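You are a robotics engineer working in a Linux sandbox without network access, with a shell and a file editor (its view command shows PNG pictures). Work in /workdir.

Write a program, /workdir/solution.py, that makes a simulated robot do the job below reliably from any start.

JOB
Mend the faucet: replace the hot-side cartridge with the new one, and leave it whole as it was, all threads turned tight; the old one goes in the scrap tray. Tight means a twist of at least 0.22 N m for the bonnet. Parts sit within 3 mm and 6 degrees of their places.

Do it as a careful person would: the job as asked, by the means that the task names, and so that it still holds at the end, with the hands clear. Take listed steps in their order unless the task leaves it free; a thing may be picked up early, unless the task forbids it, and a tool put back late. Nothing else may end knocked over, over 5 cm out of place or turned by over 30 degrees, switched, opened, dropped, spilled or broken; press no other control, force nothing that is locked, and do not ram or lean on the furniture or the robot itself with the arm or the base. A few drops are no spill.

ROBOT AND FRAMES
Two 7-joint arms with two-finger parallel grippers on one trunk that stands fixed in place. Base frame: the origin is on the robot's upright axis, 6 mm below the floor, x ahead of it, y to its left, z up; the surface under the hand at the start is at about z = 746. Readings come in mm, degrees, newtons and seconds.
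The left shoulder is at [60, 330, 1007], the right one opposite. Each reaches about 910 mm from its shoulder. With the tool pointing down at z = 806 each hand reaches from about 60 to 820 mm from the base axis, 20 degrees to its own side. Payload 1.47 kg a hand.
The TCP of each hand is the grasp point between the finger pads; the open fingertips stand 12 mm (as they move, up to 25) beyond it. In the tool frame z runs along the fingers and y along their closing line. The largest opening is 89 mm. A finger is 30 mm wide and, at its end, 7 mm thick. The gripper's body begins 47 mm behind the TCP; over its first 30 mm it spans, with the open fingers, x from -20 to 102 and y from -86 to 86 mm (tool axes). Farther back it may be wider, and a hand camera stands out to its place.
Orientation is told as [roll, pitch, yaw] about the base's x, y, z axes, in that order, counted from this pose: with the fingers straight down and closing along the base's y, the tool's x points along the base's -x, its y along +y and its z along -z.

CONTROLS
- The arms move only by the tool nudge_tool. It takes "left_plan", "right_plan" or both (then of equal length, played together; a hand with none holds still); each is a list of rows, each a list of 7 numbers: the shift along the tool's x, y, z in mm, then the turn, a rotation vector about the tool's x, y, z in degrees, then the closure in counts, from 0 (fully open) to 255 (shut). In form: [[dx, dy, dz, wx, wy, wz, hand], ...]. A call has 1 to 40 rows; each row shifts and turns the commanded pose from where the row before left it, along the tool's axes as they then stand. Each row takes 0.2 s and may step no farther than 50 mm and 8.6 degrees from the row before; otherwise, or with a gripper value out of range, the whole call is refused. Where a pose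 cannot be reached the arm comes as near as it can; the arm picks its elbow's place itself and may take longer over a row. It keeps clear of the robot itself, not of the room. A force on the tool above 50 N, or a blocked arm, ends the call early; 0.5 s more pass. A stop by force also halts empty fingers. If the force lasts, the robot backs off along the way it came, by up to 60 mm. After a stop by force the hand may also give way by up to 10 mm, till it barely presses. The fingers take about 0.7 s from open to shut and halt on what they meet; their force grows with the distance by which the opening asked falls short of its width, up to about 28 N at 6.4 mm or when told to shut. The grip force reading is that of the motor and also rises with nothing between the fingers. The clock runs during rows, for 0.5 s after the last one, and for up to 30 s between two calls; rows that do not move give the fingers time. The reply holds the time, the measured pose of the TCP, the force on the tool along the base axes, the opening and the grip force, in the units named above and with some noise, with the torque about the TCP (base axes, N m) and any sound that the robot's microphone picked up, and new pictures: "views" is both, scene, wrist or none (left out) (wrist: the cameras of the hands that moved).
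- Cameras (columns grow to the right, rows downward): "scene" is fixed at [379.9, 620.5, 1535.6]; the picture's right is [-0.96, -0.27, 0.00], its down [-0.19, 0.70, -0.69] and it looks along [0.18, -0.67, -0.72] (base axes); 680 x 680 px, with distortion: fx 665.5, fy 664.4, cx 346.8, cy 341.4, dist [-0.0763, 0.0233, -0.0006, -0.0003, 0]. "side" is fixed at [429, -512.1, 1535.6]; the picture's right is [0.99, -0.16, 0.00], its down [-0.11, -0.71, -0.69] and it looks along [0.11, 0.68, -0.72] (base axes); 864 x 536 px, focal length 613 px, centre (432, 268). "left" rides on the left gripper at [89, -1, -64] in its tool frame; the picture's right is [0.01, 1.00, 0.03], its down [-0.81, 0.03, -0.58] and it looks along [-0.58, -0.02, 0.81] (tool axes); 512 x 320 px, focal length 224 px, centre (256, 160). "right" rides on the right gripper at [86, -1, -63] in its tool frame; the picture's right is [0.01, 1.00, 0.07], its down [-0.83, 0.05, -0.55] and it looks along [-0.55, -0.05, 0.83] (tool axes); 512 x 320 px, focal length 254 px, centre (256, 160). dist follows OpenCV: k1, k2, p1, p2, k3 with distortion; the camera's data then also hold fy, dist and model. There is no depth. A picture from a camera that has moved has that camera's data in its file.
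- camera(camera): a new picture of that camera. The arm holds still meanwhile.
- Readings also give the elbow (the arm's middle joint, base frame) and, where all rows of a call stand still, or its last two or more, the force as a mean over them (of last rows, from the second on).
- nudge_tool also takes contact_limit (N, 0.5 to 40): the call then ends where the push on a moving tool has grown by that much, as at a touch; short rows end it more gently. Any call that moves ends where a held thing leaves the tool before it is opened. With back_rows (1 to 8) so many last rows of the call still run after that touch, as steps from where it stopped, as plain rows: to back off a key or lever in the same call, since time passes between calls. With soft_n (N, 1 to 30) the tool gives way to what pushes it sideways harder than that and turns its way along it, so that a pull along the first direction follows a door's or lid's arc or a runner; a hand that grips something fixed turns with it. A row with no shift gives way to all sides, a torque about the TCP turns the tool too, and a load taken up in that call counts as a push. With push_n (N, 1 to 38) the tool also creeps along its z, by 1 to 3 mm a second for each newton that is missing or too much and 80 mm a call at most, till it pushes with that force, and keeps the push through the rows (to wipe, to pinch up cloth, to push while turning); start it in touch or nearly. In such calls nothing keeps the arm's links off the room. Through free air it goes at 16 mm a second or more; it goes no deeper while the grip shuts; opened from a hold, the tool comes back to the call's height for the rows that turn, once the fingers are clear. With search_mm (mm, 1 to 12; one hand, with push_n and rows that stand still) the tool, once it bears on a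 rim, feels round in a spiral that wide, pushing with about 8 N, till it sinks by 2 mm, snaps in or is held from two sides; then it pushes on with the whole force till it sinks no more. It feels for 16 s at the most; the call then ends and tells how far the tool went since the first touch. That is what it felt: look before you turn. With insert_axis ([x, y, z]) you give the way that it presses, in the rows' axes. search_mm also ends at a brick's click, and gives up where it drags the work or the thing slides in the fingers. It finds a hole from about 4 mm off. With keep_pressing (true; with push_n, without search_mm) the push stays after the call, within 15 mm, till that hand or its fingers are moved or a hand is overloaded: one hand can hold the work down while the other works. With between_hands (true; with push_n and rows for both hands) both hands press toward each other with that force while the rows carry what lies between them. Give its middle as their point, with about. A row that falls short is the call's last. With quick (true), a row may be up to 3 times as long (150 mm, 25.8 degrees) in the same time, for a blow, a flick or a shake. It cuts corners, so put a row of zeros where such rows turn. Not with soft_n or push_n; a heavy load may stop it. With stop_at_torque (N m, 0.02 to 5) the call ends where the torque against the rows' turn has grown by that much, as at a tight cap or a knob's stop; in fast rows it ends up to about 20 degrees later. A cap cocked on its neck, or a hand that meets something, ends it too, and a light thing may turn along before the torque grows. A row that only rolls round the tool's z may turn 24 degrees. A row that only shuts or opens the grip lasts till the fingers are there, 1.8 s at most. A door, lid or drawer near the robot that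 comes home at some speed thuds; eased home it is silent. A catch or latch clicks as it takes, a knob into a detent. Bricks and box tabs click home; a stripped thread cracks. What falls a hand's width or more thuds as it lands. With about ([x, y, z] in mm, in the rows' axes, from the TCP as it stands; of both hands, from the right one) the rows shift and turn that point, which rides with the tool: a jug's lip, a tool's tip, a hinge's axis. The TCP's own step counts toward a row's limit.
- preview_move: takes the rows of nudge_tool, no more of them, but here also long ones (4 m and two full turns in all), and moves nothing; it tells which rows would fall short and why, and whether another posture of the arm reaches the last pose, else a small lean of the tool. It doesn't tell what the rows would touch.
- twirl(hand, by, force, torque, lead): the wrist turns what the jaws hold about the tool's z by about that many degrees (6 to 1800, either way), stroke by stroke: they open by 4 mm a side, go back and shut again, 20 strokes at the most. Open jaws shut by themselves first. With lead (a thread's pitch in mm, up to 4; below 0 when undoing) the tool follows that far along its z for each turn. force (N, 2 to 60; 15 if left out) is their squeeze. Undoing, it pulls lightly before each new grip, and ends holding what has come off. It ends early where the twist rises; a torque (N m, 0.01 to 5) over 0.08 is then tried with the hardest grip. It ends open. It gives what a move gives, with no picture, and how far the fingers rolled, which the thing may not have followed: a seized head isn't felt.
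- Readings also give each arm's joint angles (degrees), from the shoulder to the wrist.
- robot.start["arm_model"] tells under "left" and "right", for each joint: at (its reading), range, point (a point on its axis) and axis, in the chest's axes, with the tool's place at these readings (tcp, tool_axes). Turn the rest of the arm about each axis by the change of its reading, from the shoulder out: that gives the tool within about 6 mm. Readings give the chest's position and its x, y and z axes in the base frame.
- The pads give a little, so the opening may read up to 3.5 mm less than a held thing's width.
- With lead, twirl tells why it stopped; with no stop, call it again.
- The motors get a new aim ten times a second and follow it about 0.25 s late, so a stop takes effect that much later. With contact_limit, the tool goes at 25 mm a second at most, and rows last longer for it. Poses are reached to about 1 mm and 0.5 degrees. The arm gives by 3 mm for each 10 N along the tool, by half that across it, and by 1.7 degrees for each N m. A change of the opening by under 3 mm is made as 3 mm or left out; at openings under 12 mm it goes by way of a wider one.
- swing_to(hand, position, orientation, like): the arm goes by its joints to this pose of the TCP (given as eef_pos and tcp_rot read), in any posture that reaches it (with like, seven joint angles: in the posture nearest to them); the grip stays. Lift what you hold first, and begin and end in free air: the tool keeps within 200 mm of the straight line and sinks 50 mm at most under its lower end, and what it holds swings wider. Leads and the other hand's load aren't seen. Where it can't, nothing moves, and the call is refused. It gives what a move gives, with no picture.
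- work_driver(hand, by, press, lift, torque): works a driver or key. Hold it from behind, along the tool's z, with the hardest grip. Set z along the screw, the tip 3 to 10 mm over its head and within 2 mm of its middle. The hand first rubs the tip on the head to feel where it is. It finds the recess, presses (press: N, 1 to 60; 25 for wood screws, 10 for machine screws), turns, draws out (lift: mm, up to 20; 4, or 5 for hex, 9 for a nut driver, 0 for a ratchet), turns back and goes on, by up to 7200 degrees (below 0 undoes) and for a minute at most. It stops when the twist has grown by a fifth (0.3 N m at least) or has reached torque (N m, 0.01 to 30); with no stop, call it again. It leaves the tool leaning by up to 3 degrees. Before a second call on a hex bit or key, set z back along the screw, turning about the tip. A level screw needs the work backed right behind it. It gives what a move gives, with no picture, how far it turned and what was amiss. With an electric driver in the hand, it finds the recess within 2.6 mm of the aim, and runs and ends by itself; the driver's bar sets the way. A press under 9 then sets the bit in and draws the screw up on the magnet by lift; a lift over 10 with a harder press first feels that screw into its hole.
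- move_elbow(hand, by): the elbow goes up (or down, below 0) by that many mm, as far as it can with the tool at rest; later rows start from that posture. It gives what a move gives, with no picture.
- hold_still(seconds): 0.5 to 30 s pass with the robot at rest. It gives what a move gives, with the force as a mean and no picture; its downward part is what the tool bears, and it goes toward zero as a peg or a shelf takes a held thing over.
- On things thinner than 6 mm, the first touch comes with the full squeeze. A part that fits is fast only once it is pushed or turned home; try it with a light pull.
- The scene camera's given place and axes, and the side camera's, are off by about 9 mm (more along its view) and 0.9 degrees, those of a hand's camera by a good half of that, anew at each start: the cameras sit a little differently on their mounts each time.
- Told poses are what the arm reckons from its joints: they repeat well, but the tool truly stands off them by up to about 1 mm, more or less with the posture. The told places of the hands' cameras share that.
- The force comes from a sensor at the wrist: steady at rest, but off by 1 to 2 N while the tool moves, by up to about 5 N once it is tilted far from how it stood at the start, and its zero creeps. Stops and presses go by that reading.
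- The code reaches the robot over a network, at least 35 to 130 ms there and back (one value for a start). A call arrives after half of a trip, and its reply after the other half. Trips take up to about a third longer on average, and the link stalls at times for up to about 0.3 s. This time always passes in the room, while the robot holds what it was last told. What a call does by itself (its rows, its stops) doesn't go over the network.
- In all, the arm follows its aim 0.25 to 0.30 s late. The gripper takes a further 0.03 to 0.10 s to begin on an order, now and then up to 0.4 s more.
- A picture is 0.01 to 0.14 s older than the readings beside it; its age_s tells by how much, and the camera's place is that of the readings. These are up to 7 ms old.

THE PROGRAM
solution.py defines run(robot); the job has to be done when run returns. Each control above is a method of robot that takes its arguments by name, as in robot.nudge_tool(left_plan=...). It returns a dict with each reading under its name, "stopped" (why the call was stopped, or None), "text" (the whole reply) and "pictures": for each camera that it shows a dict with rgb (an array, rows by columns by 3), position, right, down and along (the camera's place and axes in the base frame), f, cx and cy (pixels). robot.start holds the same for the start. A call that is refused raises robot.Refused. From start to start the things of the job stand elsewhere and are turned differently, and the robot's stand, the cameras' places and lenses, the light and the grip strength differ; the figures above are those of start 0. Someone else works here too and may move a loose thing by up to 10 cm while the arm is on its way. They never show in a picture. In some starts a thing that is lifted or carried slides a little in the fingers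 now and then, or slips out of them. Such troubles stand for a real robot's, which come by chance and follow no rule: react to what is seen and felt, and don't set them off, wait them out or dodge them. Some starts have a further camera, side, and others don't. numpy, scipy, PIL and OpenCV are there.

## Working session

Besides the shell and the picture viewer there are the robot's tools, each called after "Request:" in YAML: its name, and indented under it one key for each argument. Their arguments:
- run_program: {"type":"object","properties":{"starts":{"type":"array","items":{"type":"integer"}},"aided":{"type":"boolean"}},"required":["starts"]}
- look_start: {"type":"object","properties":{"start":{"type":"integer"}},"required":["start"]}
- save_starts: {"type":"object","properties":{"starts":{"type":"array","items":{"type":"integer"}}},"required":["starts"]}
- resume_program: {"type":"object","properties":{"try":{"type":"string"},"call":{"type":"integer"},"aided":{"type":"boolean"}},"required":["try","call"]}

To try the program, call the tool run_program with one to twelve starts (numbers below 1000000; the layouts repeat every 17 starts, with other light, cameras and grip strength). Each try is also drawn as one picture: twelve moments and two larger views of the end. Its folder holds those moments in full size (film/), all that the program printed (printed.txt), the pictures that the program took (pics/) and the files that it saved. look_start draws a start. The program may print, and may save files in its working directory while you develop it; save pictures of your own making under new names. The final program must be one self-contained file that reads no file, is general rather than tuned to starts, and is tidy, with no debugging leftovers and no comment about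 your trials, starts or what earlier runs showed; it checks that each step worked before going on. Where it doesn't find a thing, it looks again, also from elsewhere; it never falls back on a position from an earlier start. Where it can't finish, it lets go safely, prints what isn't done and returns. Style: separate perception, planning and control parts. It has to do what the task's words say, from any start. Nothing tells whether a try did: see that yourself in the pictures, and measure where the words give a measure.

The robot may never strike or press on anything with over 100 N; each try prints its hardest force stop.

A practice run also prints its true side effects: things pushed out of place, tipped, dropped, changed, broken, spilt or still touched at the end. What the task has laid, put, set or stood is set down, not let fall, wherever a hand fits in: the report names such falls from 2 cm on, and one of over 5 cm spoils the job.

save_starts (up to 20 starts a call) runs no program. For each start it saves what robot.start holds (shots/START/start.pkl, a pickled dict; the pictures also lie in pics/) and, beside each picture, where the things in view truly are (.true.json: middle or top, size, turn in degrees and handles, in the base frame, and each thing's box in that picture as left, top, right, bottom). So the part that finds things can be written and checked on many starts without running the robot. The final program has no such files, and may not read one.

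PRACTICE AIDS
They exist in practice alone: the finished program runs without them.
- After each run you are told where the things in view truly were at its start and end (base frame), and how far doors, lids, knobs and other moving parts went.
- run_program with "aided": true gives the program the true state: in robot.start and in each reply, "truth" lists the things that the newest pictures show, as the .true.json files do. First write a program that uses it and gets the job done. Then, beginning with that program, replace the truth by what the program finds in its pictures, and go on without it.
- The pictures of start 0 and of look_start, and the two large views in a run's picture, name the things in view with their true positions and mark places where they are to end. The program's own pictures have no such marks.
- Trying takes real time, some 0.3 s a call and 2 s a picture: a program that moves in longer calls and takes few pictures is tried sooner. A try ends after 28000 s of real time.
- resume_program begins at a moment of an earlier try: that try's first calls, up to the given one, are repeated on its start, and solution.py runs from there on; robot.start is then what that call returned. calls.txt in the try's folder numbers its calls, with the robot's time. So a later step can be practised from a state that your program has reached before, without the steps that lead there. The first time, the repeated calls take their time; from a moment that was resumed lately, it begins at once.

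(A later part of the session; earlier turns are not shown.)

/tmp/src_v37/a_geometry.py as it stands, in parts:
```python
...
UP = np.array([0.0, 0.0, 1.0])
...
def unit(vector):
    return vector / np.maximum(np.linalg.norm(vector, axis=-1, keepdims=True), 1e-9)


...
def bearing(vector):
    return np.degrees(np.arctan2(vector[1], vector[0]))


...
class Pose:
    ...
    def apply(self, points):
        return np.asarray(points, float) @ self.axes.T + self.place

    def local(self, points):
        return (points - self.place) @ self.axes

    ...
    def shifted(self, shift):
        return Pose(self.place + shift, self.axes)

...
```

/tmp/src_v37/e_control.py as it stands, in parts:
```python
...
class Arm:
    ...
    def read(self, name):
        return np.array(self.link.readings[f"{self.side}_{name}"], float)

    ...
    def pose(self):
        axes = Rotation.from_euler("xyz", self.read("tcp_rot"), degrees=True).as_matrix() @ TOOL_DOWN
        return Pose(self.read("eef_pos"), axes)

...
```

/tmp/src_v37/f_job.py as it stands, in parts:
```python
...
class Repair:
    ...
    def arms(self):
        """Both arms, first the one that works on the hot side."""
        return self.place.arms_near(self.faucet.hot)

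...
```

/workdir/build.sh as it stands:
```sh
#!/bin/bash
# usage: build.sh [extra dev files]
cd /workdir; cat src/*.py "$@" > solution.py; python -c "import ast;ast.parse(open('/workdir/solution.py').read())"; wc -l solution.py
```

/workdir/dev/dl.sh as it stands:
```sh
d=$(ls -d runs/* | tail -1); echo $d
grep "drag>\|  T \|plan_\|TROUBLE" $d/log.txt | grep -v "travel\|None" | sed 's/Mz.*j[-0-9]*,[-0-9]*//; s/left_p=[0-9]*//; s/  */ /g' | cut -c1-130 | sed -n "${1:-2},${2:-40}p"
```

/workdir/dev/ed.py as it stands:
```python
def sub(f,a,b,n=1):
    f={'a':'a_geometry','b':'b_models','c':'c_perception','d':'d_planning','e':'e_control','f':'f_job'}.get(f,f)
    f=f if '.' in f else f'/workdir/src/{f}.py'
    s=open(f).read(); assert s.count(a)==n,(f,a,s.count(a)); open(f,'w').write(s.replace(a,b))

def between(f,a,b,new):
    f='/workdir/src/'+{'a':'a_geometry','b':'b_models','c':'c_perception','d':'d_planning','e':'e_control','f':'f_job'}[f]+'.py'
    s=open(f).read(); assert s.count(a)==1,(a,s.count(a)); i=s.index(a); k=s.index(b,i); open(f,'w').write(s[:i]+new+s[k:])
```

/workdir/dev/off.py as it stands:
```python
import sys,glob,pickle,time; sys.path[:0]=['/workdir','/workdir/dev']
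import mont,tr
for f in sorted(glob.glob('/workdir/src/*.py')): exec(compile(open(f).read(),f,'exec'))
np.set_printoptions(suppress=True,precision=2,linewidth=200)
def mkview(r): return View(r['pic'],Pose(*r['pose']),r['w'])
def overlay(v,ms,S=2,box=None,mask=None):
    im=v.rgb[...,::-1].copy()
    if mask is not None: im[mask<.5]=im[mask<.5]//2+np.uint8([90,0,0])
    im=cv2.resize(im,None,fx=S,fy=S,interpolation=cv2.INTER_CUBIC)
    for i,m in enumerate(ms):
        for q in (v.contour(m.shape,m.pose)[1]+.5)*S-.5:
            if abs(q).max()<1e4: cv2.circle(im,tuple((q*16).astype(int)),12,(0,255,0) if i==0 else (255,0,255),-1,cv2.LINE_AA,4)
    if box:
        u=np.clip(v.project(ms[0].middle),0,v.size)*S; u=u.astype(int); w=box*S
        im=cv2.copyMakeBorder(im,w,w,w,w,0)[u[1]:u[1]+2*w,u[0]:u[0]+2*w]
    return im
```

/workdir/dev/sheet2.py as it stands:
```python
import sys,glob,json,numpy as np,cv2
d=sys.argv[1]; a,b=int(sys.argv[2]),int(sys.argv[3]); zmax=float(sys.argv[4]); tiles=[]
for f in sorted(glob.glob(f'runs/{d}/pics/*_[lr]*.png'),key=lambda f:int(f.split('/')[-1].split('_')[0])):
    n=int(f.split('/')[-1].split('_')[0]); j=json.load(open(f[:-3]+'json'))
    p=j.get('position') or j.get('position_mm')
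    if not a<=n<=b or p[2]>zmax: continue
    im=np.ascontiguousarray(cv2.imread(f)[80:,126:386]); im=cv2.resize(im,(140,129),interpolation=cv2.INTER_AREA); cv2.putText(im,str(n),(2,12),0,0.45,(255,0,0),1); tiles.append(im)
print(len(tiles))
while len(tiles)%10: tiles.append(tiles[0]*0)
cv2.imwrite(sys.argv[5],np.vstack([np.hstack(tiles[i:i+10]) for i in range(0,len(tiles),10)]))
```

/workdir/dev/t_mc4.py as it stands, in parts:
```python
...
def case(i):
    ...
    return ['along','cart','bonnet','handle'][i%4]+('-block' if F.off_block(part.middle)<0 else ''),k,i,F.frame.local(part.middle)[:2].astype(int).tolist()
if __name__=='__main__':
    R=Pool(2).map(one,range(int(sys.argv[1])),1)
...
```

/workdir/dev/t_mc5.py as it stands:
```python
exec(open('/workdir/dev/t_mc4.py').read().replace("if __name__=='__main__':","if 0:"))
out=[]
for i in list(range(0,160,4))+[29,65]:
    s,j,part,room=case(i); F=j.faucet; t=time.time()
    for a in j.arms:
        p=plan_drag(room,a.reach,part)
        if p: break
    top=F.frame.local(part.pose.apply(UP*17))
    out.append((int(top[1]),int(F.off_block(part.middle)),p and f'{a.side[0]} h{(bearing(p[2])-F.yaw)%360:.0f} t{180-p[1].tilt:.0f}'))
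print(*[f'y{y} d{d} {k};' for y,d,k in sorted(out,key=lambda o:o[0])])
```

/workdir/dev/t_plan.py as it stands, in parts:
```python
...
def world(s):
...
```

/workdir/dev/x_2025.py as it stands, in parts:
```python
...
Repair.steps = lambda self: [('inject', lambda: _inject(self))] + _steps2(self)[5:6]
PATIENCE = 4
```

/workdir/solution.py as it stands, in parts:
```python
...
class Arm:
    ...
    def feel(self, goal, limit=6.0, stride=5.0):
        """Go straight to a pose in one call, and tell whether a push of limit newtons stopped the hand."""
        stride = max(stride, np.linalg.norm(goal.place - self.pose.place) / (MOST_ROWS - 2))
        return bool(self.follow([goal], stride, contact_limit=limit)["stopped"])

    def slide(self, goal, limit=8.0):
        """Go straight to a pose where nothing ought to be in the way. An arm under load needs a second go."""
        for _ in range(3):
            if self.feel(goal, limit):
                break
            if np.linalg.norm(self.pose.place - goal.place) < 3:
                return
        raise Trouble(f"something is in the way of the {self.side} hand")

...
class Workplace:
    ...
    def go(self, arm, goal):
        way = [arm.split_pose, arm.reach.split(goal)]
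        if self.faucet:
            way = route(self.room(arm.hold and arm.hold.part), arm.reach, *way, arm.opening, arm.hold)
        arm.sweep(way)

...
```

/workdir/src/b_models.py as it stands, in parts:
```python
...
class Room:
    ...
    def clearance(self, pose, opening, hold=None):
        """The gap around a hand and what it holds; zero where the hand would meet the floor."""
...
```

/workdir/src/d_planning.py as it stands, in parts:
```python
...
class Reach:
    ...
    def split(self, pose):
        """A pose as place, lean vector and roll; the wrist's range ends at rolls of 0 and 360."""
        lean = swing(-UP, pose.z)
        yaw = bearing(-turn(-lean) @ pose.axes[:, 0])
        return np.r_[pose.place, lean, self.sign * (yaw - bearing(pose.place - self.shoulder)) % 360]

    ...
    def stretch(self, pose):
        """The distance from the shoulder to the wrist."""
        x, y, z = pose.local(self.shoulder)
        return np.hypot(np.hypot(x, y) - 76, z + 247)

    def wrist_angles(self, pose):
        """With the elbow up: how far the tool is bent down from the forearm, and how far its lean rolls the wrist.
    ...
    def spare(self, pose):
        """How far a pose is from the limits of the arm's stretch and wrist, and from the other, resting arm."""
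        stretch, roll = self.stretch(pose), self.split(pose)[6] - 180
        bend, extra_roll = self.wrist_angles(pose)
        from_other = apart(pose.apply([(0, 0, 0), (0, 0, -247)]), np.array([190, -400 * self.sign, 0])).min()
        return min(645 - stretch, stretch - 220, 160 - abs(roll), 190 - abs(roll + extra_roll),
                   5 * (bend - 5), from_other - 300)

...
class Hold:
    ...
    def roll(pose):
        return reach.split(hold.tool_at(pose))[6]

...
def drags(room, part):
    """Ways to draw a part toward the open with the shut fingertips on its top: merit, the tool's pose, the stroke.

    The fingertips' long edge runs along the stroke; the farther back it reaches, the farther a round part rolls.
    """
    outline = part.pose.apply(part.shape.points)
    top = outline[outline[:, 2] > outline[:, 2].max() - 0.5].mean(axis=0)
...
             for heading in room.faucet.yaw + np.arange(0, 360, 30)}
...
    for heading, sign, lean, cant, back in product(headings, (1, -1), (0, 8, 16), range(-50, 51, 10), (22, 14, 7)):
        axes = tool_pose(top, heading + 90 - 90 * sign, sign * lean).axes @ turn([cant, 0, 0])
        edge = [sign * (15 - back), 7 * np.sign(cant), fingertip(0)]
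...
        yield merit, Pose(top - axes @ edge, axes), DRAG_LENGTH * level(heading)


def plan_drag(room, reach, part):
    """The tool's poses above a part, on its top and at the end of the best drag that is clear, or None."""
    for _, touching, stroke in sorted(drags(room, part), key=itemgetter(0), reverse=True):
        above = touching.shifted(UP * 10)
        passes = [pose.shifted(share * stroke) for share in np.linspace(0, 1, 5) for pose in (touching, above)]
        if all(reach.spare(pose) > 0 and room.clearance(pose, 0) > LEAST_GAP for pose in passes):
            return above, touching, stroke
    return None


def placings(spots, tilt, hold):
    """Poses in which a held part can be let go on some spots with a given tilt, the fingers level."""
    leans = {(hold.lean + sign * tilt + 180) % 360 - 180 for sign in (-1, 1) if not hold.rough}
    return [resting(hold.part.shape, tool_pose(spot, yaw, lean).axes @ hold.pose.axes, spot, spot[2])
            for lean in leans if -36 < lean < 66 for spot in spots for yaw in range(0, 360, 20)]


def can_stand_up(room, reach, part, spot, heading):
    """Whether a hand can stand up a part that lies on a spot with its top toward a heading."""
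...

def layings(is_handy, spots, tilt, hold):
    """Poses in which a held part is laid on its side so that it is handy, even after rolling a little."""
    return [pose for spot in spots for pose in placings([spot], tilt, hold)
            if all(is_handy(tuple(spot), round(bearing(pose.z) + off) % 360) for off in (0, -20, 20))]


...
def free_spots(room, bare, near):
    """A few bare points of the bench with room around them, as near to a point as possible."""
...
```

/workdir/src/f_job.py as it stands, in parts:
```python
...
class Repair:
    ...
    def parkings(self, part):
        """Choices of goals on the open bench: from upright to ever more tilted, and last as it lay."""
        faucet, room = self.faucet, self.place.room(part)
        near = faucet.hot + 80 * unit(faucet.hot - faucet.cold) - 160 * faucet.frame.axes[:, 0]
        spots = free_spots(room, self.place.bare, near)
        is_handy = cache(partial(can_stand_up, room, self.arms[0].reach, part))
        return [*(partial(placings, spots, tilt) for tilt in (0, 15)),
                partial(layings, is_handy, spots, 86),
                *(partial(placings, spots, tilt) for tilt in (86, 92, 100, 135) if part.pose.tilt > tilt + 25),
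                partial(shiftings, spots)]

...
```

```bash
cd /workdir && python - <<'E'
exec(open('dev/ed.py').read())
sub('d','range(-50, 51, 10), (22, 14, 7)','range(-64, 65, 8), (22, 14, 7)')
sub('d','np.arange(0, 360, 30)}','np.arange(0, 360, 15)}')
E
time python dev/t_mc5.py | cut -c1-620; (python dev/t_right.py 1 3 > /tmp/r1.txt & python dev/t_right.py 2 3 > /tmp/r2.txt; wait); cat /tmp/r1.txt /tmp/r2.txt | sed 's/\[.*\]//' | cut -c1-110
```

```text
y-141 d20 l h225 t18; y-125 d16 l h135 t22; y-121 d22 l h150 t16; y-91 d15 l h150 t29; y-83 d19 l h180 t16; y-82 d19 None; y-81 d19 l h150 t29; y-62 d21 l h180 t22; y-47 d16 None; y-33 d19 l h165 t50; y-25 d19 l h150 t64; y-7 d23 l h180 t56; y-6 d19 None; y-2 d23 None; y9 d22 None; y9 d19 None; y19 d18 None; y20 d24 l h165 t35; y20 d20 r h180 t43; y31 d21 r h195 t48; y44 d18 l h165 t22; y44 d19 l h165 t29; y48 d19 l h165 t29; y49 d24 l h165 t22; y57 d22 l h165 t22; y59 d14 l h165 t8; y64 d16 l h165 t11; y81 d16 l h150 t18; y82 d22 l h150 t11; y93 d13 l h180 t0; y94 d11 l h135 t18; y100 d15 l h165 t22; y107 d18 l 
handle  180 l86>42 l0>0 seat 7s
bonnet  180 l135>137 l86>90 l15>0 seat 41s
bonnet  137 l86>90 l15>0 seat 10s
bonnet  90 l86>90 l15>0 seat 9s
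c  90 l15>0 seat 2s
handle  180 l86>42 l0>0 seat 6s
bonnet  180 l135>137 l86>90 l15>0 seat 39s
bonnet  137 l92>90 l86>90 l15>0 seat 11s
bonnet  90 l86>90 l15>0 seat 10s
c  90 l15>0 seat 2s
handle  180 l86>39 l0>0 seat 8s
bonnet  180 l135>137 l86>90 l15>0 seat 43s
bonnet  137 l86>90 l15>0 seat 10s
bonnet  90 l86>90 l15>0 seat 9s
c  90 l0>0 seat 2s
handle  180 l86>51 l15>0 seat 9s
bonnet  180 l135>137 l86>90 l15>0 seat 41s
bonnet  137 l86>90 l15>0 seat 9s
bonnet  90 l86>90 l15>0 seat 10s
c  90 l0>0 seat 2s
handle  180 l86>39 l0>0 seat 7s
bonnet  180 l135>137 l86>90 l15>0 seat 40s
bonnet  137 l86>90 l15>0 seat 9s
bonnet  90 l15>0 seat 3s
c  90 l15>0 seat 2s
handle  180 l86>42 l0>0 seat 8s
bonnet  180 l135>137 l86>90 l15>0 seat 44s
bonnet  137 l86>90 l15>0 seat 10s
bonnet  90 l86>90 l15>0 seat 10s
c  90 l15>0 seat 2s
real	0m30.195s
user	0m29.853s
sys	0m0.245s
```

```bash
cd /workdir && cat > dev/t_mc6.py <<'E'
exec(open('/workdir/dev/t_mc4.py').read().replace("if __name__=='__main__':","if 0:"))
for i in list(range(0,160,4))+[29,65]:
    s,j,part,room=case(i); F=j.faucet
    y=int(F.frame.local(part.pose.apply(UP*17))[1])
    if y not in(-82,-47,-6,-2,9,19): continue
    ok=[(t,st) for _,t,st in drags(room,part) if all(room.clearance(t.shifted(k*st+u*UP),0)>3 for k in(0,.5,1) for u in (0,10))]
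    print(y,s,len(ok),[max([(round(a.reach.wrist_angles(t)[0]),round(a.reach.spare(t))) for t,_ in ok if a.reach.stretch(t)<645 and abs(a.reach.split(t)[6]-180)<160],default=None) for a in j.arms],F.frame.local(j.tray.middle)[:2].round())
E
cat > dev/t_right2.py <<'E'
exec(open('/workdir/dev/t_mc4.py').read().replace("if __name__=='__main__':","if 0:"))
for s in range(17):
    j=world(s); F=j.faucet; part=j.bonnet; part.mounted=False; part.pose=None; room=j.place.room(part)
    near = F.hot + 80 * unit(F.hot - F.cold) - 160 * F.frame.axes[:, 0]
    spots=free_spots(room,j.place.bare,near); out=[]
    for sp in spots[:2]:
        ok=np.array([can_stand_up(room,j.arms[0].reach,part,tuple(sp),h) for h in range(0,360,20)])
        out.append(int((ok&np.roll(ok,1)&np.roll(ok,-1)).sum()))
    print(s,out,end='; ')
E
(python dev/t_mc6.py > /tmp/r1.txt & python dev/t_right2.py > /tmp/r2.txt; wait); cat /tmp/r1.txt /tmp/r2.txt; echo; python dev/t_plan.py | sed 's/ [0-9]*s |/ |/g; s/ t0//g' | cut -c1-150
```

```text
-6 12 0 [None, None] [-136.  -86.]
-2 12 0 [None, None] [-136.  -86.]
-47 10 45 [None, (7, -42)] [-115. -242.]
-82 6 0 [None, None] [-130.  -73.]
9 2 10 [(-5, -69), None] [-100. -211.]
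19 4 24 [(-2, -62), None] [-105. -257.]
9 5 12 [(-1, -47), None] [-105. -253.]
0 [4, 2]; 1 [2, 3]; 2 [4, 2]; 3 [2, 3]; 4 [2, 4]; 5 [2, 2]; 6 [1, 0]; 7 [2, 2]; 8 [3, 2]; 9 [0, 0]; 10 [3, 1]; 11 [4, 0]; 12 [2, 4]; 13 [2, 2]; 14 [2, 1]; 15 [1, 5]; 16 [2, 2]; 
0 H l l0 gap31/28 | B l l0 gap10/34 | O l l0 gap21/27 | N NONE | Np l l-24* gap19/46 | N l l-0 gap33/21 | [True, True]
1 H l l0 gap32/32 | B l l0 gap8/28 | O l l8 gap22/29 | N l l0 gap35/21 | [True, True]
2 H l l0 gap29/48 | B l l0 gap16/79 | O l l8 gap21/26 | N NONE | Np l l11* gap12/55 | N l l0 gap48/20 | [True, True]
3 H l l0 gap30/33 | B l l0 gap12/37 | O l l0 gap21/27 | N l l0 gap34/21 | [True, True]
4 H l l0 gap31/56 | B l l0 gap12/46 | O l l16 gap21/31 | N l l0 gap93/21 | [True, True]
5 H l l0 gap31/103 | B l l0 gap12/61 | O l l8 gap22/28 | N l l0 gap25/21 | [True, True]
6 H l l0 gap31/74 | B l l0 gap10/42 | O l l-8 gap22/14 | N l l0 gap111/21 | [True, True]
7 H l l0 gap29/34 | B l l0 gap16/48 | O l l16 gap21/31 | N l l0 gap47/20 | [True, True]
8 H l l0 gap29/72 | B l l0 gap16/25 | O l l16 gap21/26 | N l l0 gap35/20 | [True, True]
9 H l l0 gap30/29 | B l l0 gap13/34 | O l l-24 gap21/9 | N l l0 gap56/21 | [True, True]
10 H l l0 gap31/44 | B l l0 gap12/36 | O l l32 gap20/36 | N l l0 gap26/21 | [True, True]
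11 H l l0 gap30/44 | B l l0 gap14/36 | O l l8 gap21/27 | N l l0 gap80/20 | [True, True]
12 H l l0 gap31/103 | B l l0 gap12/43 | O l l0 gap21/15 | N NONE | Np l l-25* gap8/65 | N l l-0 gap52/21 | [True, True]
13 H l l0 gap30/113 | B l l0 gap13/59 | O l l8 gap22/27 | N l l0 gap18/20 | [True, True]
14 H l l0 gap30/36 | B l l0 gap13/31 | O l l16 gap21/31 | N l l0 gap20/21 | [True, True]
15 H l l0 gap29/87 | B l l0 gap15/45 | O l l16 gap21/29 | N l l0 gap73/20 | [True, True]
16 H l l0 gap32/52 | B l l0 gap9/48 | O l l0 gap21/32 | N NONE | Np l l-16* gap12/52 | N l l-0 gap53/21 | [True, True]
```

```bash
cd /workdir && python - <<'E'
exec(open('dev/ed.py').read())
sub('d','''def layings(is_handy, spots, tilt, hold):
    """Poses in which a held part is laid on its side so that it is handy, even after rolling a little."""
    return [pose for spot in spots for pose in placings([spot], tilt, hold)
            if all(is_handy(tuple(spot), round(bearing(pose.z) + off) % 360) for off in (0, -20, 20))]''',
'''def layings(is_handy, spots, margin, hold):
    """Poses in which a held part is laid on its side so that it is handy, even if it then turns by a margin."""
    return [pose for spot in spots for pose in placings([spot], 86, hold)
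            if all(is_handy(tuple(spot), round(bearing(pose.z) + off) % 360) for off in (0, -margin, margin))]''')
sub('f','''                partial(layings, is_handy, spots, 86),
''','''                *(partial(layings, is_handy, spots, margin) for margin in (20, 8)),
''')
sub('d','''    """The tool's poses above a part, on its top and at the end of the best drag that is clear, or None."""''',
'''    """The tool's poses above a part and on its top, and the stroke, for the best drag that is clear; or None."""''')
sub('d','''    for heading, sign, lean, cant, back in product(headings, (1, -1), (0, 8, 16), range(-64, 65, 8), (22, 14, 7)):''',
'''    for heading, sign, lean, cant, back in product(headings, (1, -1), (0, 8, 16), range(-64, 65, 8), (22, 14, 7)):''')
s=open('dev/x_2025.py').read().replace('PATIENCE = 4\n','').replace('[5:6]','[5:]'); open('dev/x_2025.py','w').write(s)
E
awk 'length>120{print FILENAME": "FNR}' src/*.py; ./build.sh dev/harness.py dev/x_2025.py
```

```text
2107 solution.py
```

Request:
resume_program:
  try: "063_start2025"
  call: 95
  aided: true

```text
start 2025: the program ran to its end; ended at 1091 s after 250 calls; force stops 0; side effects: none; picture: runs/069_start2025/film.png
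truly, at the start (base frame, mm): new cartridge middle [724.0, -32.0, 763.0], turned -143.0 degrees; bonnet middle [658.0, 94.0, 848.0], turned 126.0 degrees; hot cross handle middle [658.0, 94.0, 881.0], turned -92.0 degrees; bonnet middle [652.0, -98.0, 847.0], turned -92.0 degrees; cold cross handle middle [652.0, -98.0, 881.0], turned -92.0 degrees; scrap dish top [548.0, -210.0, 735.0], turned -73.0 degrees; scrap tray middle [548.0, -210.0, 742.0], turned -73.0 degrees; dark slat middle [580.0, -475.0, 739.0], turned 174.0 degrees
truly, at the end (base frame, mm): new cartridge middle [658.0, 93.0, 851.0], turned -122.0 degrees; bonnet middle [658.0, 94.0, 847.0], turned 128.0 degrees; hot cross handle middle [658.0, 94.0, 881.0], turned -92.0 degrees; bonnet middle [652.0, -98.0, 847.0], turned -92.0 degrees; cold cross handle middle [652.0, -98.0, 881.0], turned -92.0 degrees; hot-side cartridge middle [550.0, -217.0, 767.0], turned 38.0 degrees; scrap dish top [551.0, -214.0, 735.0], turned -75.0 degrees
 old cartridge slipped | The faucet is mended. | END real 553 s cpu 96
```

```bash
cd /workdir && bash dev/dl.sh 5 40 | grep -v "new c\|bonne\|hot c" | tr '\n' ' ' | sed "s/T ('hot-s', //g" | cut -c1-1500
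```

```text
runs/069_start2025 #11 t445 park>drag>feel contac=20 [540.3 -59.4 771.6] [ 16. -16.1 -1.8] F [-0.1 0.2 -0.1]   [586, -48, 742], -176, 90) #12 t446 drag>slide>feel contac=40 [539.9 -57.9 784.9] [ 16. -16.1 -2.3] F [-0.2 0.4 -0.2]  #24 t489 park>drag>feel contac=3 [586.5 -74.1 773. ] [-47.9 -0.1 148.2] F [-0.1 0.3 0.4] TOUCH 11  #25 t490 park>drag>shift_aim [586.8 -74.2 773. ] [-48.1 0. 148.2] F [-1.8 1.7 4.7]  #26 t493 park>drag>feel contac=20 [547.8 -52. 772.2] [-47.9 0.1 148. ] F [-0.6 -0.7 2.7]   [563, -24, 742], 4, 90) #27 t494 drag>slide>feel contac=40 [548.7 -48.6 781.9] [-47.9 -0.1 148.2] F [-0.1 0.7 -0.6]   [563, -23, 742], 4, 90)  * plan_rough_carry held[25.2 -3.7 9.7] w23 goal[421.9 108. 742.5] tilt90 5.2s  [564, -24, 742], -6, 90)  [562, -38, 788], -6, 90)  [419, 124, 789], -6, 90)  [422, 138, 755], -6, 90)  [422, 138, 742], -5, 90)  [423, 147, 790], -5, 90)  [414, 109, 803], 45, 15)  [420, 142, 775], 45, 15)  [420, 141, 765], 45, 15)  [418, 132, 763], 46, 0)  [419, 133, 763], 46, 0)  [417, 135, 763], 48, 0) TROUBLE the old cartridge slipped out of the fingers  [416, 135, 763], 48, 0)  [413, 138, 813], 48, 0)  [548, -212, 818], 38, 1)  [550, -216, 779], 38, 0)  [550, -217, 767], 38, 0) 
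```

```bash
cd /workdir && ./build.sh && rm -rf /tmp/src_v38 && cp -r src /tmp/src_v38 && md5sum solution.py && python - <<'E'
import ast,re
s=open('/workdir/solution.py').read(); t=ast.parse(s)
names=[n.name for n in ast.walk(t) if isinstance(n,(ast.FunctionDef,ast.ClassDef))]+[x.id for n in t.body if isinstance(n,ast.Assign) for g in n.targets for x in ast.walk(g) if isinstance(x,ast.Name)]
print('unused',[n for n in names if len(re.findall(r'\b%s\b'%n,s))<2 and not n.startswith('__')], 'long',max(map(len,s.split('\n'))), re.findall(r'truth|open\(|pickle',s))
E
diff /tmp/solution_v36.py solution.py | grep "^>" | cut -c3- | sed -n 1,200p | grep -A22 "def drags"
```

```text
2007 solution.py
ba4f6b3468b02238b4dea3388cc84508  solution.py
unused [] long 120 []
def drags(room, part):
    """Ways to draw a part toward the open with the shut fingertips on its top: merit, the tool's pose, the stroke.

    The fingertips' long edge runs along the stroke; the farther back it reaches, the farther a round part rolls.
    """
    outline = part.pose.apply(part.shape.points)
    top = outline[outline[:, 2] > outline[:, 2].max() - 0.5].mean(axis=0)
    gains = {heading: room.openness(part.middle + DRAG_LENGTH * level(heading)) - room.openness(part.middle)
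             for heading in room.faucet.yaw + np.arange(0, 360, 15)}
    headings = [heading for heading in gains if gains[heading] > 15]
    for heading, sign, lean, cant, back in product(headings, (1, -1), (0, 8, 16), range(-64, 65, 8), (22, 14, 7)):
        axes = tool_pose(top, heading + 90 - 90 * sign, sign * lean).axes @ turn([cant, 0, 0])
        edge = [sign * (15 - back), 7 * np.sign(cant), fingertip(0)]
        merit = gains[heading] / 3 + back - lean / 2 - abs(cant) / 10
        yield merit, Pose(top - axes @ edge, axes), DRAG_LENGTH * level(heading)


def plan_drag(room, reach, part):
    """The tool's poses above a part and on its top, and the stroke, for the best drag that is clear; or None."""
    for _, touching, stroke in sorted(drags(room, part), key=itemgetter(0), reverse=True):
        above = touching.shifted(UP * 10)
        passes = [pose.shifted(share * stroke) for share in np.linspace(0, 1, 5) for pose in (touching, above)]
        if all(reach.spare(pose) > 0 and room.clearance(pose, 0) > LEAST_GAP for pose in passes):
```

Request:
run_program:
  starts: [2037,2038,2039,2040,2041,2042,2043,2044,2045,2046,2047,2048]

```text
start 2037: the program ran to its end; ended at 650 s after 204 calls; force stops 0; side effects: none; picture: runs/070_start2037/film.png
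truly, at the start (base frame, mm): new cartridge middle [719.0, 166.0, 771.0], turned 98.0 degrees; bonnet middle [678.0, 72.0, 861.0], turned -93.0 degrees; hot cross handle middle [678.0, 72.0, 897.0], turned -93.0 degrees; bonnet middle [667.0, -132.0, 861.0], turned -93.0 degrees; cold cross handle middle [667.0, -132.0, 897.0], turned -93.0 degrees; scrap dish top [580.0, -253.0, 741.0], turned -95.0 degrees
truly, at the end (base frame, mm): bonnet middle [678.0, 72.0, 861.0], turned -95.0 degrees; hot cross handle middle [678.0, 72.0, 897.0], turned -93.0 degrees; bonnet middle [667.0, -132.0, 861.0], turned -93.0 degrees; cold cross handle middle [667.0, -132.0, 897.0], turned -93.0 degrees; hot-side cartridge middle [578.0, -253.0, 775.0], turned -123.0 degrees; scrap dish top [580.0, -253.0, 741.0], turned -95.0 degrees
The faucet is mended, and the old cartridge is in the scrap tray.

start 2038: the program ran to its end; ended at 959 s after 321 calls; force stops 0; side effects: none; picture: runs/070_start2038/film.png
truly, at the start (base frame, mm): new cartridge middle [557.0, 317.0, 763.0], turned 91.0 degrees; bonnet middle [640.0, 112.0, 851.0], turned -62.0 degrees; hot cross handle middle [640.0, 112.0, 884.0], turned -86.0 degrees; bonnet middle [652.0, -84.0, 849.0], turned -86.0 degrees; cold cross handle middle [652.0, -84.0, 884.0], turned -86.0 degrees; scrap dish top [554.0, -241.0, 734.0], turned -67.0 degrees; scrap tray middle [554.0, -241.0, 741.0], turned -67.0 degrees
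truly, at the end (base frame, mm): new cartridge middle [641.0, 112.0, 853.0], turned 140.0 degrees; bonnet middle [640.0, 112.0, 849.0], turned -5.0 degrees; hot cross handle middle [640.0, 112.0, 884.0], turned -87.0 degrees; bonnet middle [652.0, -84.0, 849.0], turned -86.0 degrees; cold cross handle middle [652.0, -84.0, 884.0], turned -86.0 degrees; hot-side cartridge middle [556.0, -241.0, 767.0], turned -56.0 degrees; scrap dish top [554.0, -241.0, 734.0], turned -67.0 degrees; dark slat middle [546.0, -527.0, 738.0], turned -173.0 degrees
Trying again, because the new cartridge slipped out of the fingers.
Trying again, because something is in the way of the left hand.
Trying again, because something is in the way of the left hand.
Trying again, because the bonnet slipped out of the fingers.
Trying again, because the bonnet slipped out of the fingers.
Trying again, because the handle slipped out of the fingers.
The faucet is mended, and the old cartridge is in the scrap tray.

start 2039: the program ran to its end; ended at 650 s after 208 calls; force stops 0; side effects: none; picture: runs/070_start2039/film.png
truly, at the start (base frame, mm): new cartridge middle [490.0, 43.0, 768.0], turned 68.0 degrees; bonnet middle [659.0, 185.0, 865.0], turned 148.0 degrees; hot cross handle middle [659.0, 185.0, 902.0], turned -93.0 degrees; bonnet middle [649.0, -32.0, 863.0], turned -93.0 degrees; cold cross handle middle [649.0, -32.0, 902.0], turned -93.0 degrees; scrap dish top [530.0, -153.0, 736.0], turned -91.0 degrees; scrap tray middle [530.0, -153.0, 744.0], turned -91.0 degrees
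truly, at the end (base frame, mm): new cartridge middle [659.0, 185.0, 868.0], turned 90.0 degrees; bonnet middle [659.0, 185.0, 863.0], turned -14.0 degrees; hot cross handle middle [659.0, 185.0, 902.0], turned -91.0 degrees; bonnet middle [649.0, -32.0, 863.0], turned -93.0 degrees; cold cross handle middle [649.0, -32.0, 902.0], turned -93.0 degrees; scrap dish top [530.0, -153.0, 736.0], turned -91.0 degrees; dark slat middle [556.0, -503.0, 739.0], turned 177.0 degrees; dark slat middle [558.0, -457.0, 739.0], turned 177.0 degrees; dark slat middle [554.0, -549.0, 739.0], turned 177.0 degrees
The faucet is mended, and the old cartridge is in the scrap tray.

start 2040: the program ran to its end; ended at 663 s after 201 calls; force stops 0; side effects: none; picture: runs/070_start2040/film.png
truly, at the start (base frame, mm): new cartridge middle [479.0, 150.0, 782.0], turned 15.0 degrees; bonnet middle [634.0, 226.0, 876.0], turned -137.0 degrees; hot cross handle middle [634.0, 226.0, 912.0], turned -87.0 degrees; bonnet middle [646.0, 14.0, 874.0], turned -87.0 degrees; cold cross handle middle [646.0, 14.0, 912.0], turned -87.0 degrees; scrap dish top [540.0, -120.0, 750.0], turned -70.0 degrees; scrap tray middle [540.0, -120.0, 758.0], turned -70.0 degrees
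truly, at the end (base frame, mm): new cartridge middle [634.0, 226.0, 878.0], turned 15.0 degrees; bonnet middle [634.0, 226.0, 874.0], turned 168.0 degrees; hot cross handle middle [634.0, 226.0, 912.0], turned -87.0 degrees; bonnet middle [646.0, 14.0, 874.0], turned -87.0 degrees; cold cross handle middle [646.0, 14.0, 912.0], turned -87.0 degrees; hot-side cartridge middle [539.0, -121.0, 786.0], turned -124.0 degrees; scrap dish top [540.0, -120.0, 750.0], turned -70.0 degrees
The faucet is mended, and the old cartridge is in the scrap tray.

start 2041: the program ran to its end; ended at 597 s after 191 calls; force stops 0; side effects: none; picture: runs/070_start2041/film.png
truly, at the start (base frame, mm): new cartridge middle [431.0, 109.0, 786.0], turned 169.0 degrees; bonnet middle [694.0, 169.0, 883.0], turned 53.0 degrees; hot cross handle middle [694.0, 169.0, 921.0], turned -94.0 degrees; bonnet middle [680.0, -51.0, 882.0], turned -94.0 degrees; cold cross handle middle [680.0, -51.0, 921.0], turned -94.0 degrees; scrap dish top [582.0, -165.0, 753.0], turned -79.0 degrees
truly, at the end (base frame, mm): new cartridge middle [694.0, 168.0, 887.0], turned -171.0 degrees; bonnet middle [694.0, 169.0, 882.0], turned -110.0 degrees; hot cross handle middle [694.0, 169.0, 921.0], turned -92.0 degrees; bonnet middle [680.0, -51.0, 882.0], turned -94.0 degrees; cold cross handle middle [680.0, -51.0, 921.0], turned -94.0 degrees; hot-side cartridge middle [580.0, -164.0, 790.0], turned -126.0 degrees; scrap dish top [582.0, -165.0, 753.0], turned -79.0 degrees; dark slat middle [570.0, -515.0, 756.0], turned 177.0 degrees; dark slat middle [579.0, -472.0, 756.0], turned 176.0 degrees; dark slat middle [573.0, -564.0, 756.0], turned 176.0 degrees
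The faucet is mended, and the old cartridge is in the scrap tray.

start 2042: the program ran to its end; ended at 718 s after 208 calls; force stops 0; side effects: none; picture: runs/070_start2042/film.png
truly, at the start (base frame, mm): new cartridge middle [724.0, -32.0, 763.0], turned -143.0 degrees; bonnet middle [658.0, 94.0, 848.0], turned 126.0 degrees; hot cross handle middle [658.0, 94.0, 881.0], turned -92.0 degrees; bonnet middle [652.0, -98.0, 847.0], turned -92.0 degrees; cold cross handle middle [652.0, -98.0, 881.0], turned -92.0 degrees; scrap dish top [548.0, -210.0, 735.0], turned -73.0 degrees; scrap tray middle [548.0, -210.0, 742.0], turned -73.0 degrees
truly, at the end (base frame, mm): new cartridge middle [659.0, 94.0, 851.0], turned -143.0 degrees; bonnet middle [658.0, 94.0, 847.0], turned 107.0 degrees; hot cross handle middle [658.0, 94.0, 881.0], turned -92.0 degrees; bonnet middle [652.0, -98.0, 847.0], turned -92.0 degrees; cold cross handle middle [652.0, -98.0, 881.0], turned -92.0 degrees; hot-side cartridge middle [547.0, -212.0, 767.0], turned -137.0 degrees; scrap dish top [548.0, -210.0, 735.0], turned -73.0 degrees
The faucet is mended, and the old cartridge is in the scrap tray.

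start 2043: the program ran to its end; ended at 906 s after 294 calls; force stops 0; side effects: none; picture: runs/070_start2043/film.png
truly, at the start (base frame, mm): new cartridge middle [520.0, 213.0, 767.0], turned -90.0 degrees; bonnet middle [634.0, 159.0, 858.0], turned -13.0 degrees; hot cross handle middle [634.0, 159.0, 894.0], turned -90.0 degrees; bonnet middle [633.0, -47.0, 857.0], turned -90.0 degrees; cold cross handle middle [633.0, -47.0, 894.0], turned -90.0 degrees; scrap dish top [551.0, -177.0, 736.0], turned -76.0 degrees; scrap tray middle [551.0, -177.0, 743.0], turned -76.0 degrees
truly, at the end (base frame, mm): new cartridge middle [635.0, 159.0, 861.0], turned -95.0 degrees; bonnet middle [634.0, 159.0, 857.0], turned 34.0 degrees; hot cross handle middle [634.0, 159.0, 894.0], turned -91.0 degrees; bonnet middle [633.0, -47.0, 857.0], turned -90.0 degrees; cold cross handle middle [633.0, -47.0, 894.0], turned -90.0 degrees; hot-side cartridge middle [553.0, -177.0, 771.0], turned -116.0 degrees; scrap dish top [551.0, -177.0, 736.0], turned -76.0 degrees; dark slat middle [551.0, -445.0, 739.0], turned -175.0 degrees; dark slat middle [558.0, -501.0, 739.0], turned -168.0 degrees; dark slat middle [548.0, -374.0, 739.0], turned -171.0 degrees
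Trying again, because the bonnet slipped out of the fingers.
Trying again, because the bonnet slipped out of the fingers.
The faucet is mended, and the old cartridge is in the scrap tray.

start 2044: the program ran to its end; ended at 976 s after 310 calls; force stops 0; side effects: none; picture: runs/070_start2044/film.png
truly, at the start (base frame, mm): new cartridge middle [447.0, 185.0, 780.0], turned -120.0 degrees; bonnet middle [678.0, 170.0, 871.0], turned -84.0 degrees; hot cross handle middle [678.0, 170.0, 908.0], turned -84.0 degrees; bonnet middle [699.0, -37.0, 871.0], turned -84.0 degrees; cold cross handle middle [699.0, -37.0, 908.0], turned -84.0 degrees; scrap dish top [610.0, -200.0, 749.0], turned -88.0 degrees; scrap tray middle [610.0, -200.0, 756.0], turned -88.0 degrees
truly, at the end (base frame, mm): new cartridge middle [678.0, 169.0, 875.0], turned -121.0 degrees; bonnet middle [678.0, 170.0, 871.0], turned -172.0 degrees; hot cross handle middle [678.0, 170.0, 908.0], turned -84.0 degrees; bonnet middle [699.0, -37.0, 871.0], turned -84.0 degrees; cold cross handle middle [699.0, -37.0, 908.0], turned -84.0 degrees; hot-side cartridge middle [611.0, -201.0, 784.0], turned -139.0 degrees; scrap dish top [610.0, -200.0, 749.0], turned -88.0 degrees
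Trying again, because the bonnet slipped out of the fingers.
Trying again, because the old cartridge slipped out of the fingers.
The faucet is mended, and the old cartridge is in the scrap tray.

start 2045: the program ran to its end; ended at 796 s after 246 calls; force stops 0; side effects: none; picture: runs/070_start2045/film.png
truly, at the start (base frame, mm): new cartridge middle [685.0, 257.0, 784.0], turned -17.0 degrees; bonnet middle [704.0, 165.0, 875.0], turned -90.0 degrees; hot cross handle middle [704.0, 165.0, 912.0], turned -90.0 degrees; bonnet middle [703.0, -43.0, 875.0], turned -90.0 degrees; cold cross handle middle [703.0, -43.0, 912.0], turned -90.0 degrees; scrap dish top [597.0, -191.0, 754.0], turned -76.0 degrees; scrap tray middle [597.0, -191.0, 761.0], turned -76.0 degrees
truly, at the end (base frame, mm): new cartridge middle [704.0, 165.0, 879.0], turned -17.0 degrees; bonnet middle [704.0, 165.0, 875.0], turned -88.0 degrees; hot cross handle middle [704.0, 165.0, 912.0], turned -89.0 degrees; bonnet middle [703.0, -43.0, 875.0], turned -90.0 degrees; cold cross handle middle [703.0, -43.0, 912.0], turned -90.0 degrees; hot-side cartridge middle [595.0, -193.0, 789.0], turned -121.0 degrees; scrap dish top [597.0, -191.0, 754.0], turned -76.0 degrees
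Trying again, because the bonnet slipped out of the fingers.
The faucet is mended, and the old cartridge is in the scrap tray.

start 2046: the program ran to its end; ended at 600 s after 190 calls; force stops 0; side effects: none; picture: runs/070_start2046/film.png
truly, at the start (base frame, mm): new cartridge middle [613.0, 298.0, 776.0], turned 53.0 degrees; bonnet middle [677.0, 47.0, 871.0], turned 77.0 degrees; hot cross handle middle [677.0, 47.0, 908.0], turned -96.0 degrees; bonnet middle [654.0, -165.0, 870.0], turned -96.0 degrees; cold cross handle middle [654.0, -165.0, 908.0], turned -96.0 degrees; scrap dish top [528.0, -118.0, 745.0], turned -105.0 degrees; dark slat middle [495.0, -726.0, 748.0], turned 176.0 degrees; dark slat middle [527.0, -677.0, 748.0], turned 174.0 degrees; dark slat middle [532.0, -631.0, 748.0], turned 174.0 degrees; dark slat middle [537.0, -586.0, 748.0], turned 174.0 degrees; slatted base middle [534.0, -880.0, 799.0], turned -96.0 degrees; acorn cap middle [648.0, -713.0, 751.0], turned 115.0 degrees; acorn cap middle [629.0, -555.0, 751.0], turned 39.0 degrees; dark slat middle [587.0, -496.0, 748.0], turned -153.0 degrees; acorn cap middle [716.0, -662.0, 751.0], turned 96.0 degrees
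truly, at the end (base frame, mm): new cartridge middle [677.0, 46.0, 874.0], turned 33.0 degrees; bonnet middle [677.0, 47.0, 870.0], turned -48.0 degrees; hot cross handle middle [677.0, 47.0, 908.0], turned -96.0 degrees; bonnet middle [654.0, -165.0, 870.0], turned -96.0 degrees; cold cross handle middle [654.0, -165.0, 908.0], turned -96.0 degrees; hot-side cartridge middle [529.0, -118.0, 780.0], turned -71.0 degrees; scrap dish top [528.0, -118.0, 745.0], turned -105.0 degrees; dark slat middle [537.0, -586.0, 748.0], turned 174.0 degrees; dark slat middle [532.0, -631.0, 748.0], turned 174.0 degrees; dark slat middle [587.0, -496.0, 748.0], turned -153.0 degrees
The faucet is mended, and the old cartridge is in the scrap tray.

start 2047: the program ran to its end; ended at 628 s after 192 calls; force stops 0; side effects: none; picture: runs/070_start2047/film.png
truly, at the start (base frame, mm): new cartridge middle [561.0, 191.0, 775.0], turned -82.0 degrees; bonnet middle [655.0, 90.0, 860.0], turned 16.0 degrees; hot cross handle middle [655.0, 90.0, 895.0], turned -94.0 degrees; bonnet middle [643.0, -104.0, 860.0], turned -94.0 degrees; cold cross handle middle [643.0, -104.0, 895.0], turned -94.0 degrees; scrap dish top [552.0, -251.0, 746.0], turned -99.0 degrees; dark slat middle [499.0, -594.0, 749.0], turned -172.0 degrees
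truly, at the end (base frame, mm): new cartridge middle [656.0, 90.0, 864.0], turned -84.0 degrees; bonnet middle [655.0, 90.0, 860.0], turned 128.0 degrees; hot cross handle middle [655.0, 90.0, 895.0], turned -93.0 degrees; bonnet middle [643.0, -104.0, 860.0], turned -94.0 degrees; cold cross handle middle [643.0, -104.0, 895.0], turned -94.0 degrees; hot-side cartridge middle [552.0, -251.0, 779.0], turned -124.0 degrees; scrap dish top [552.0, -251.0, 746.0], turned -99.0 degrees; dark slat middle [523.0, -437.0, 749.0], turned -142.0 degrees; dark slat middle [499.0, -594.0, 749.0], turned -172.0 degrees; dark slat middle [549.0, -539.0, 749.0], turned 176.0 degrees
The faucet is mended, and the old cartridge is in the scrap tray.

start 2048: the program ran to its end; ended at 569 s after 187 calls; force stops 0; side effects: none; picture: runs/070_start2048/film.png
truly, at the start (base frame, mm): new cartridge middle [587.0, 182.0, 768.0], turned -18.0 degrees; bonnet middle [686.0, 119.0, 852.0], turned 24.0 degrees; hot cross handle middle [686.0, 119.0, 885.0], turned -84.0 degrees; bonnet middle [707.0, -69.0, 851.0], turned -84.0 degrees; cold cross handle middle [707.0, -69.0, 885.0], turned -84.0 degrees; scrap dish top [623.0, -210.0, 741.0], turned -67.0 degrees; scrap tray middle [623.0, -210.0, 748.0], turned -67.0 degrees
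truly, at the end (base frame, mm): new cartridge middle [687.0, 119.0, 855.0], turned -18.0 degrees; bonnet middle [686.0, 119.0, 851.0], turned -35.0 degrees; hot cross handle middle [686.0, 119.0, 885.0], turned -84.0 degrees; bonnet middle [707.0, -69.0, 851.0], turned -84.0 degrees; cold cross handle middle [707.0, -69.0, 885.0], turned -84.0 degrees; hot-side cartridge middle [624.0, -211.0, 772.0], turned -110.0 degrees; scrap dish top [623.0, -210.0, 741.0], turned -67.0 degrees
The faucet is mended, and the old cartridge is in the scrap tray.
```

```bash
cd /workdir && python - <<'E'
import cv2,numpy as np
T=[cv2.imread(f'runs/070_start{s}/film.png')[600:1000,120:520] for s in (2039,2037,2038)]
cv2.imwrite('my/m4.png',np.hstack(T))
E
python dev/sheet2.py 070_start2038 112 260 1010 my/m3.png
```

```text
33
```

View /workdir/my/m4.png

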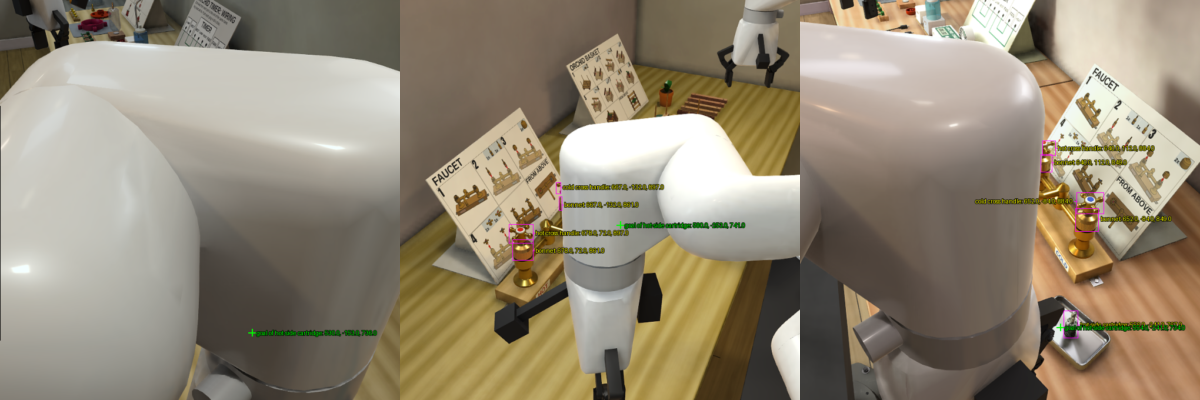

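View /workdir/my/m3.png

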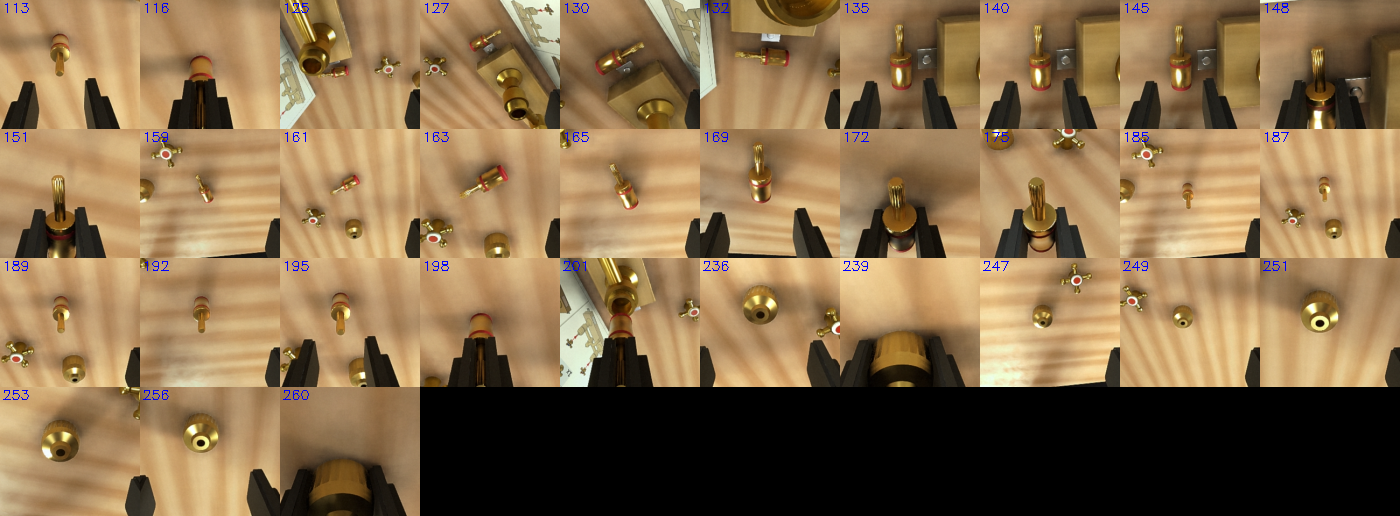

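```bash
cd /workdir && cp solution.py /tmp/solution_v38.py && python - <<'E'
exec(open('dev/ed.py').read())
sub('e','''        """Go straight to a pose where nothing ought to be in the way. An arm under load needs a second go."""
        for _ in range(3):
            if self.feel(goal, limit):
                break
            if np.linalg.norm(self.pose.place - goal.place) < 3:
                return
''','''        """Go straight to a pose, touching nothing but at the very end. An arm under load needs a second go."""
        for _ in range(3):
            is_stopped = self.feel(goal, limit)
            if np.linalg.norm(self.pose.place - goal.place) < 3:
                return
            if is_stopped:
                break
''')
E
./build.sh && rm -rf /tmp/src_v39 && cp -r src /tmp/src_v39 && md5sum solution.py
python dev/sheet2.py 070_start2039 104 140 1030 my/a.png; python dev/sheet2.py 070_start2037 100 140 1030 my/b.png; python -c "
import cv2,numpy as np; cv2.imwrite('my/m3.png',np.vstack([cv2.imread('my/a.png')[:129],cv2.imread('my/b.png')[:258]]))"
```

```text
2008 solution.py
e7f6d26471eec493098137225cbceb13  solution.py
8
9
```

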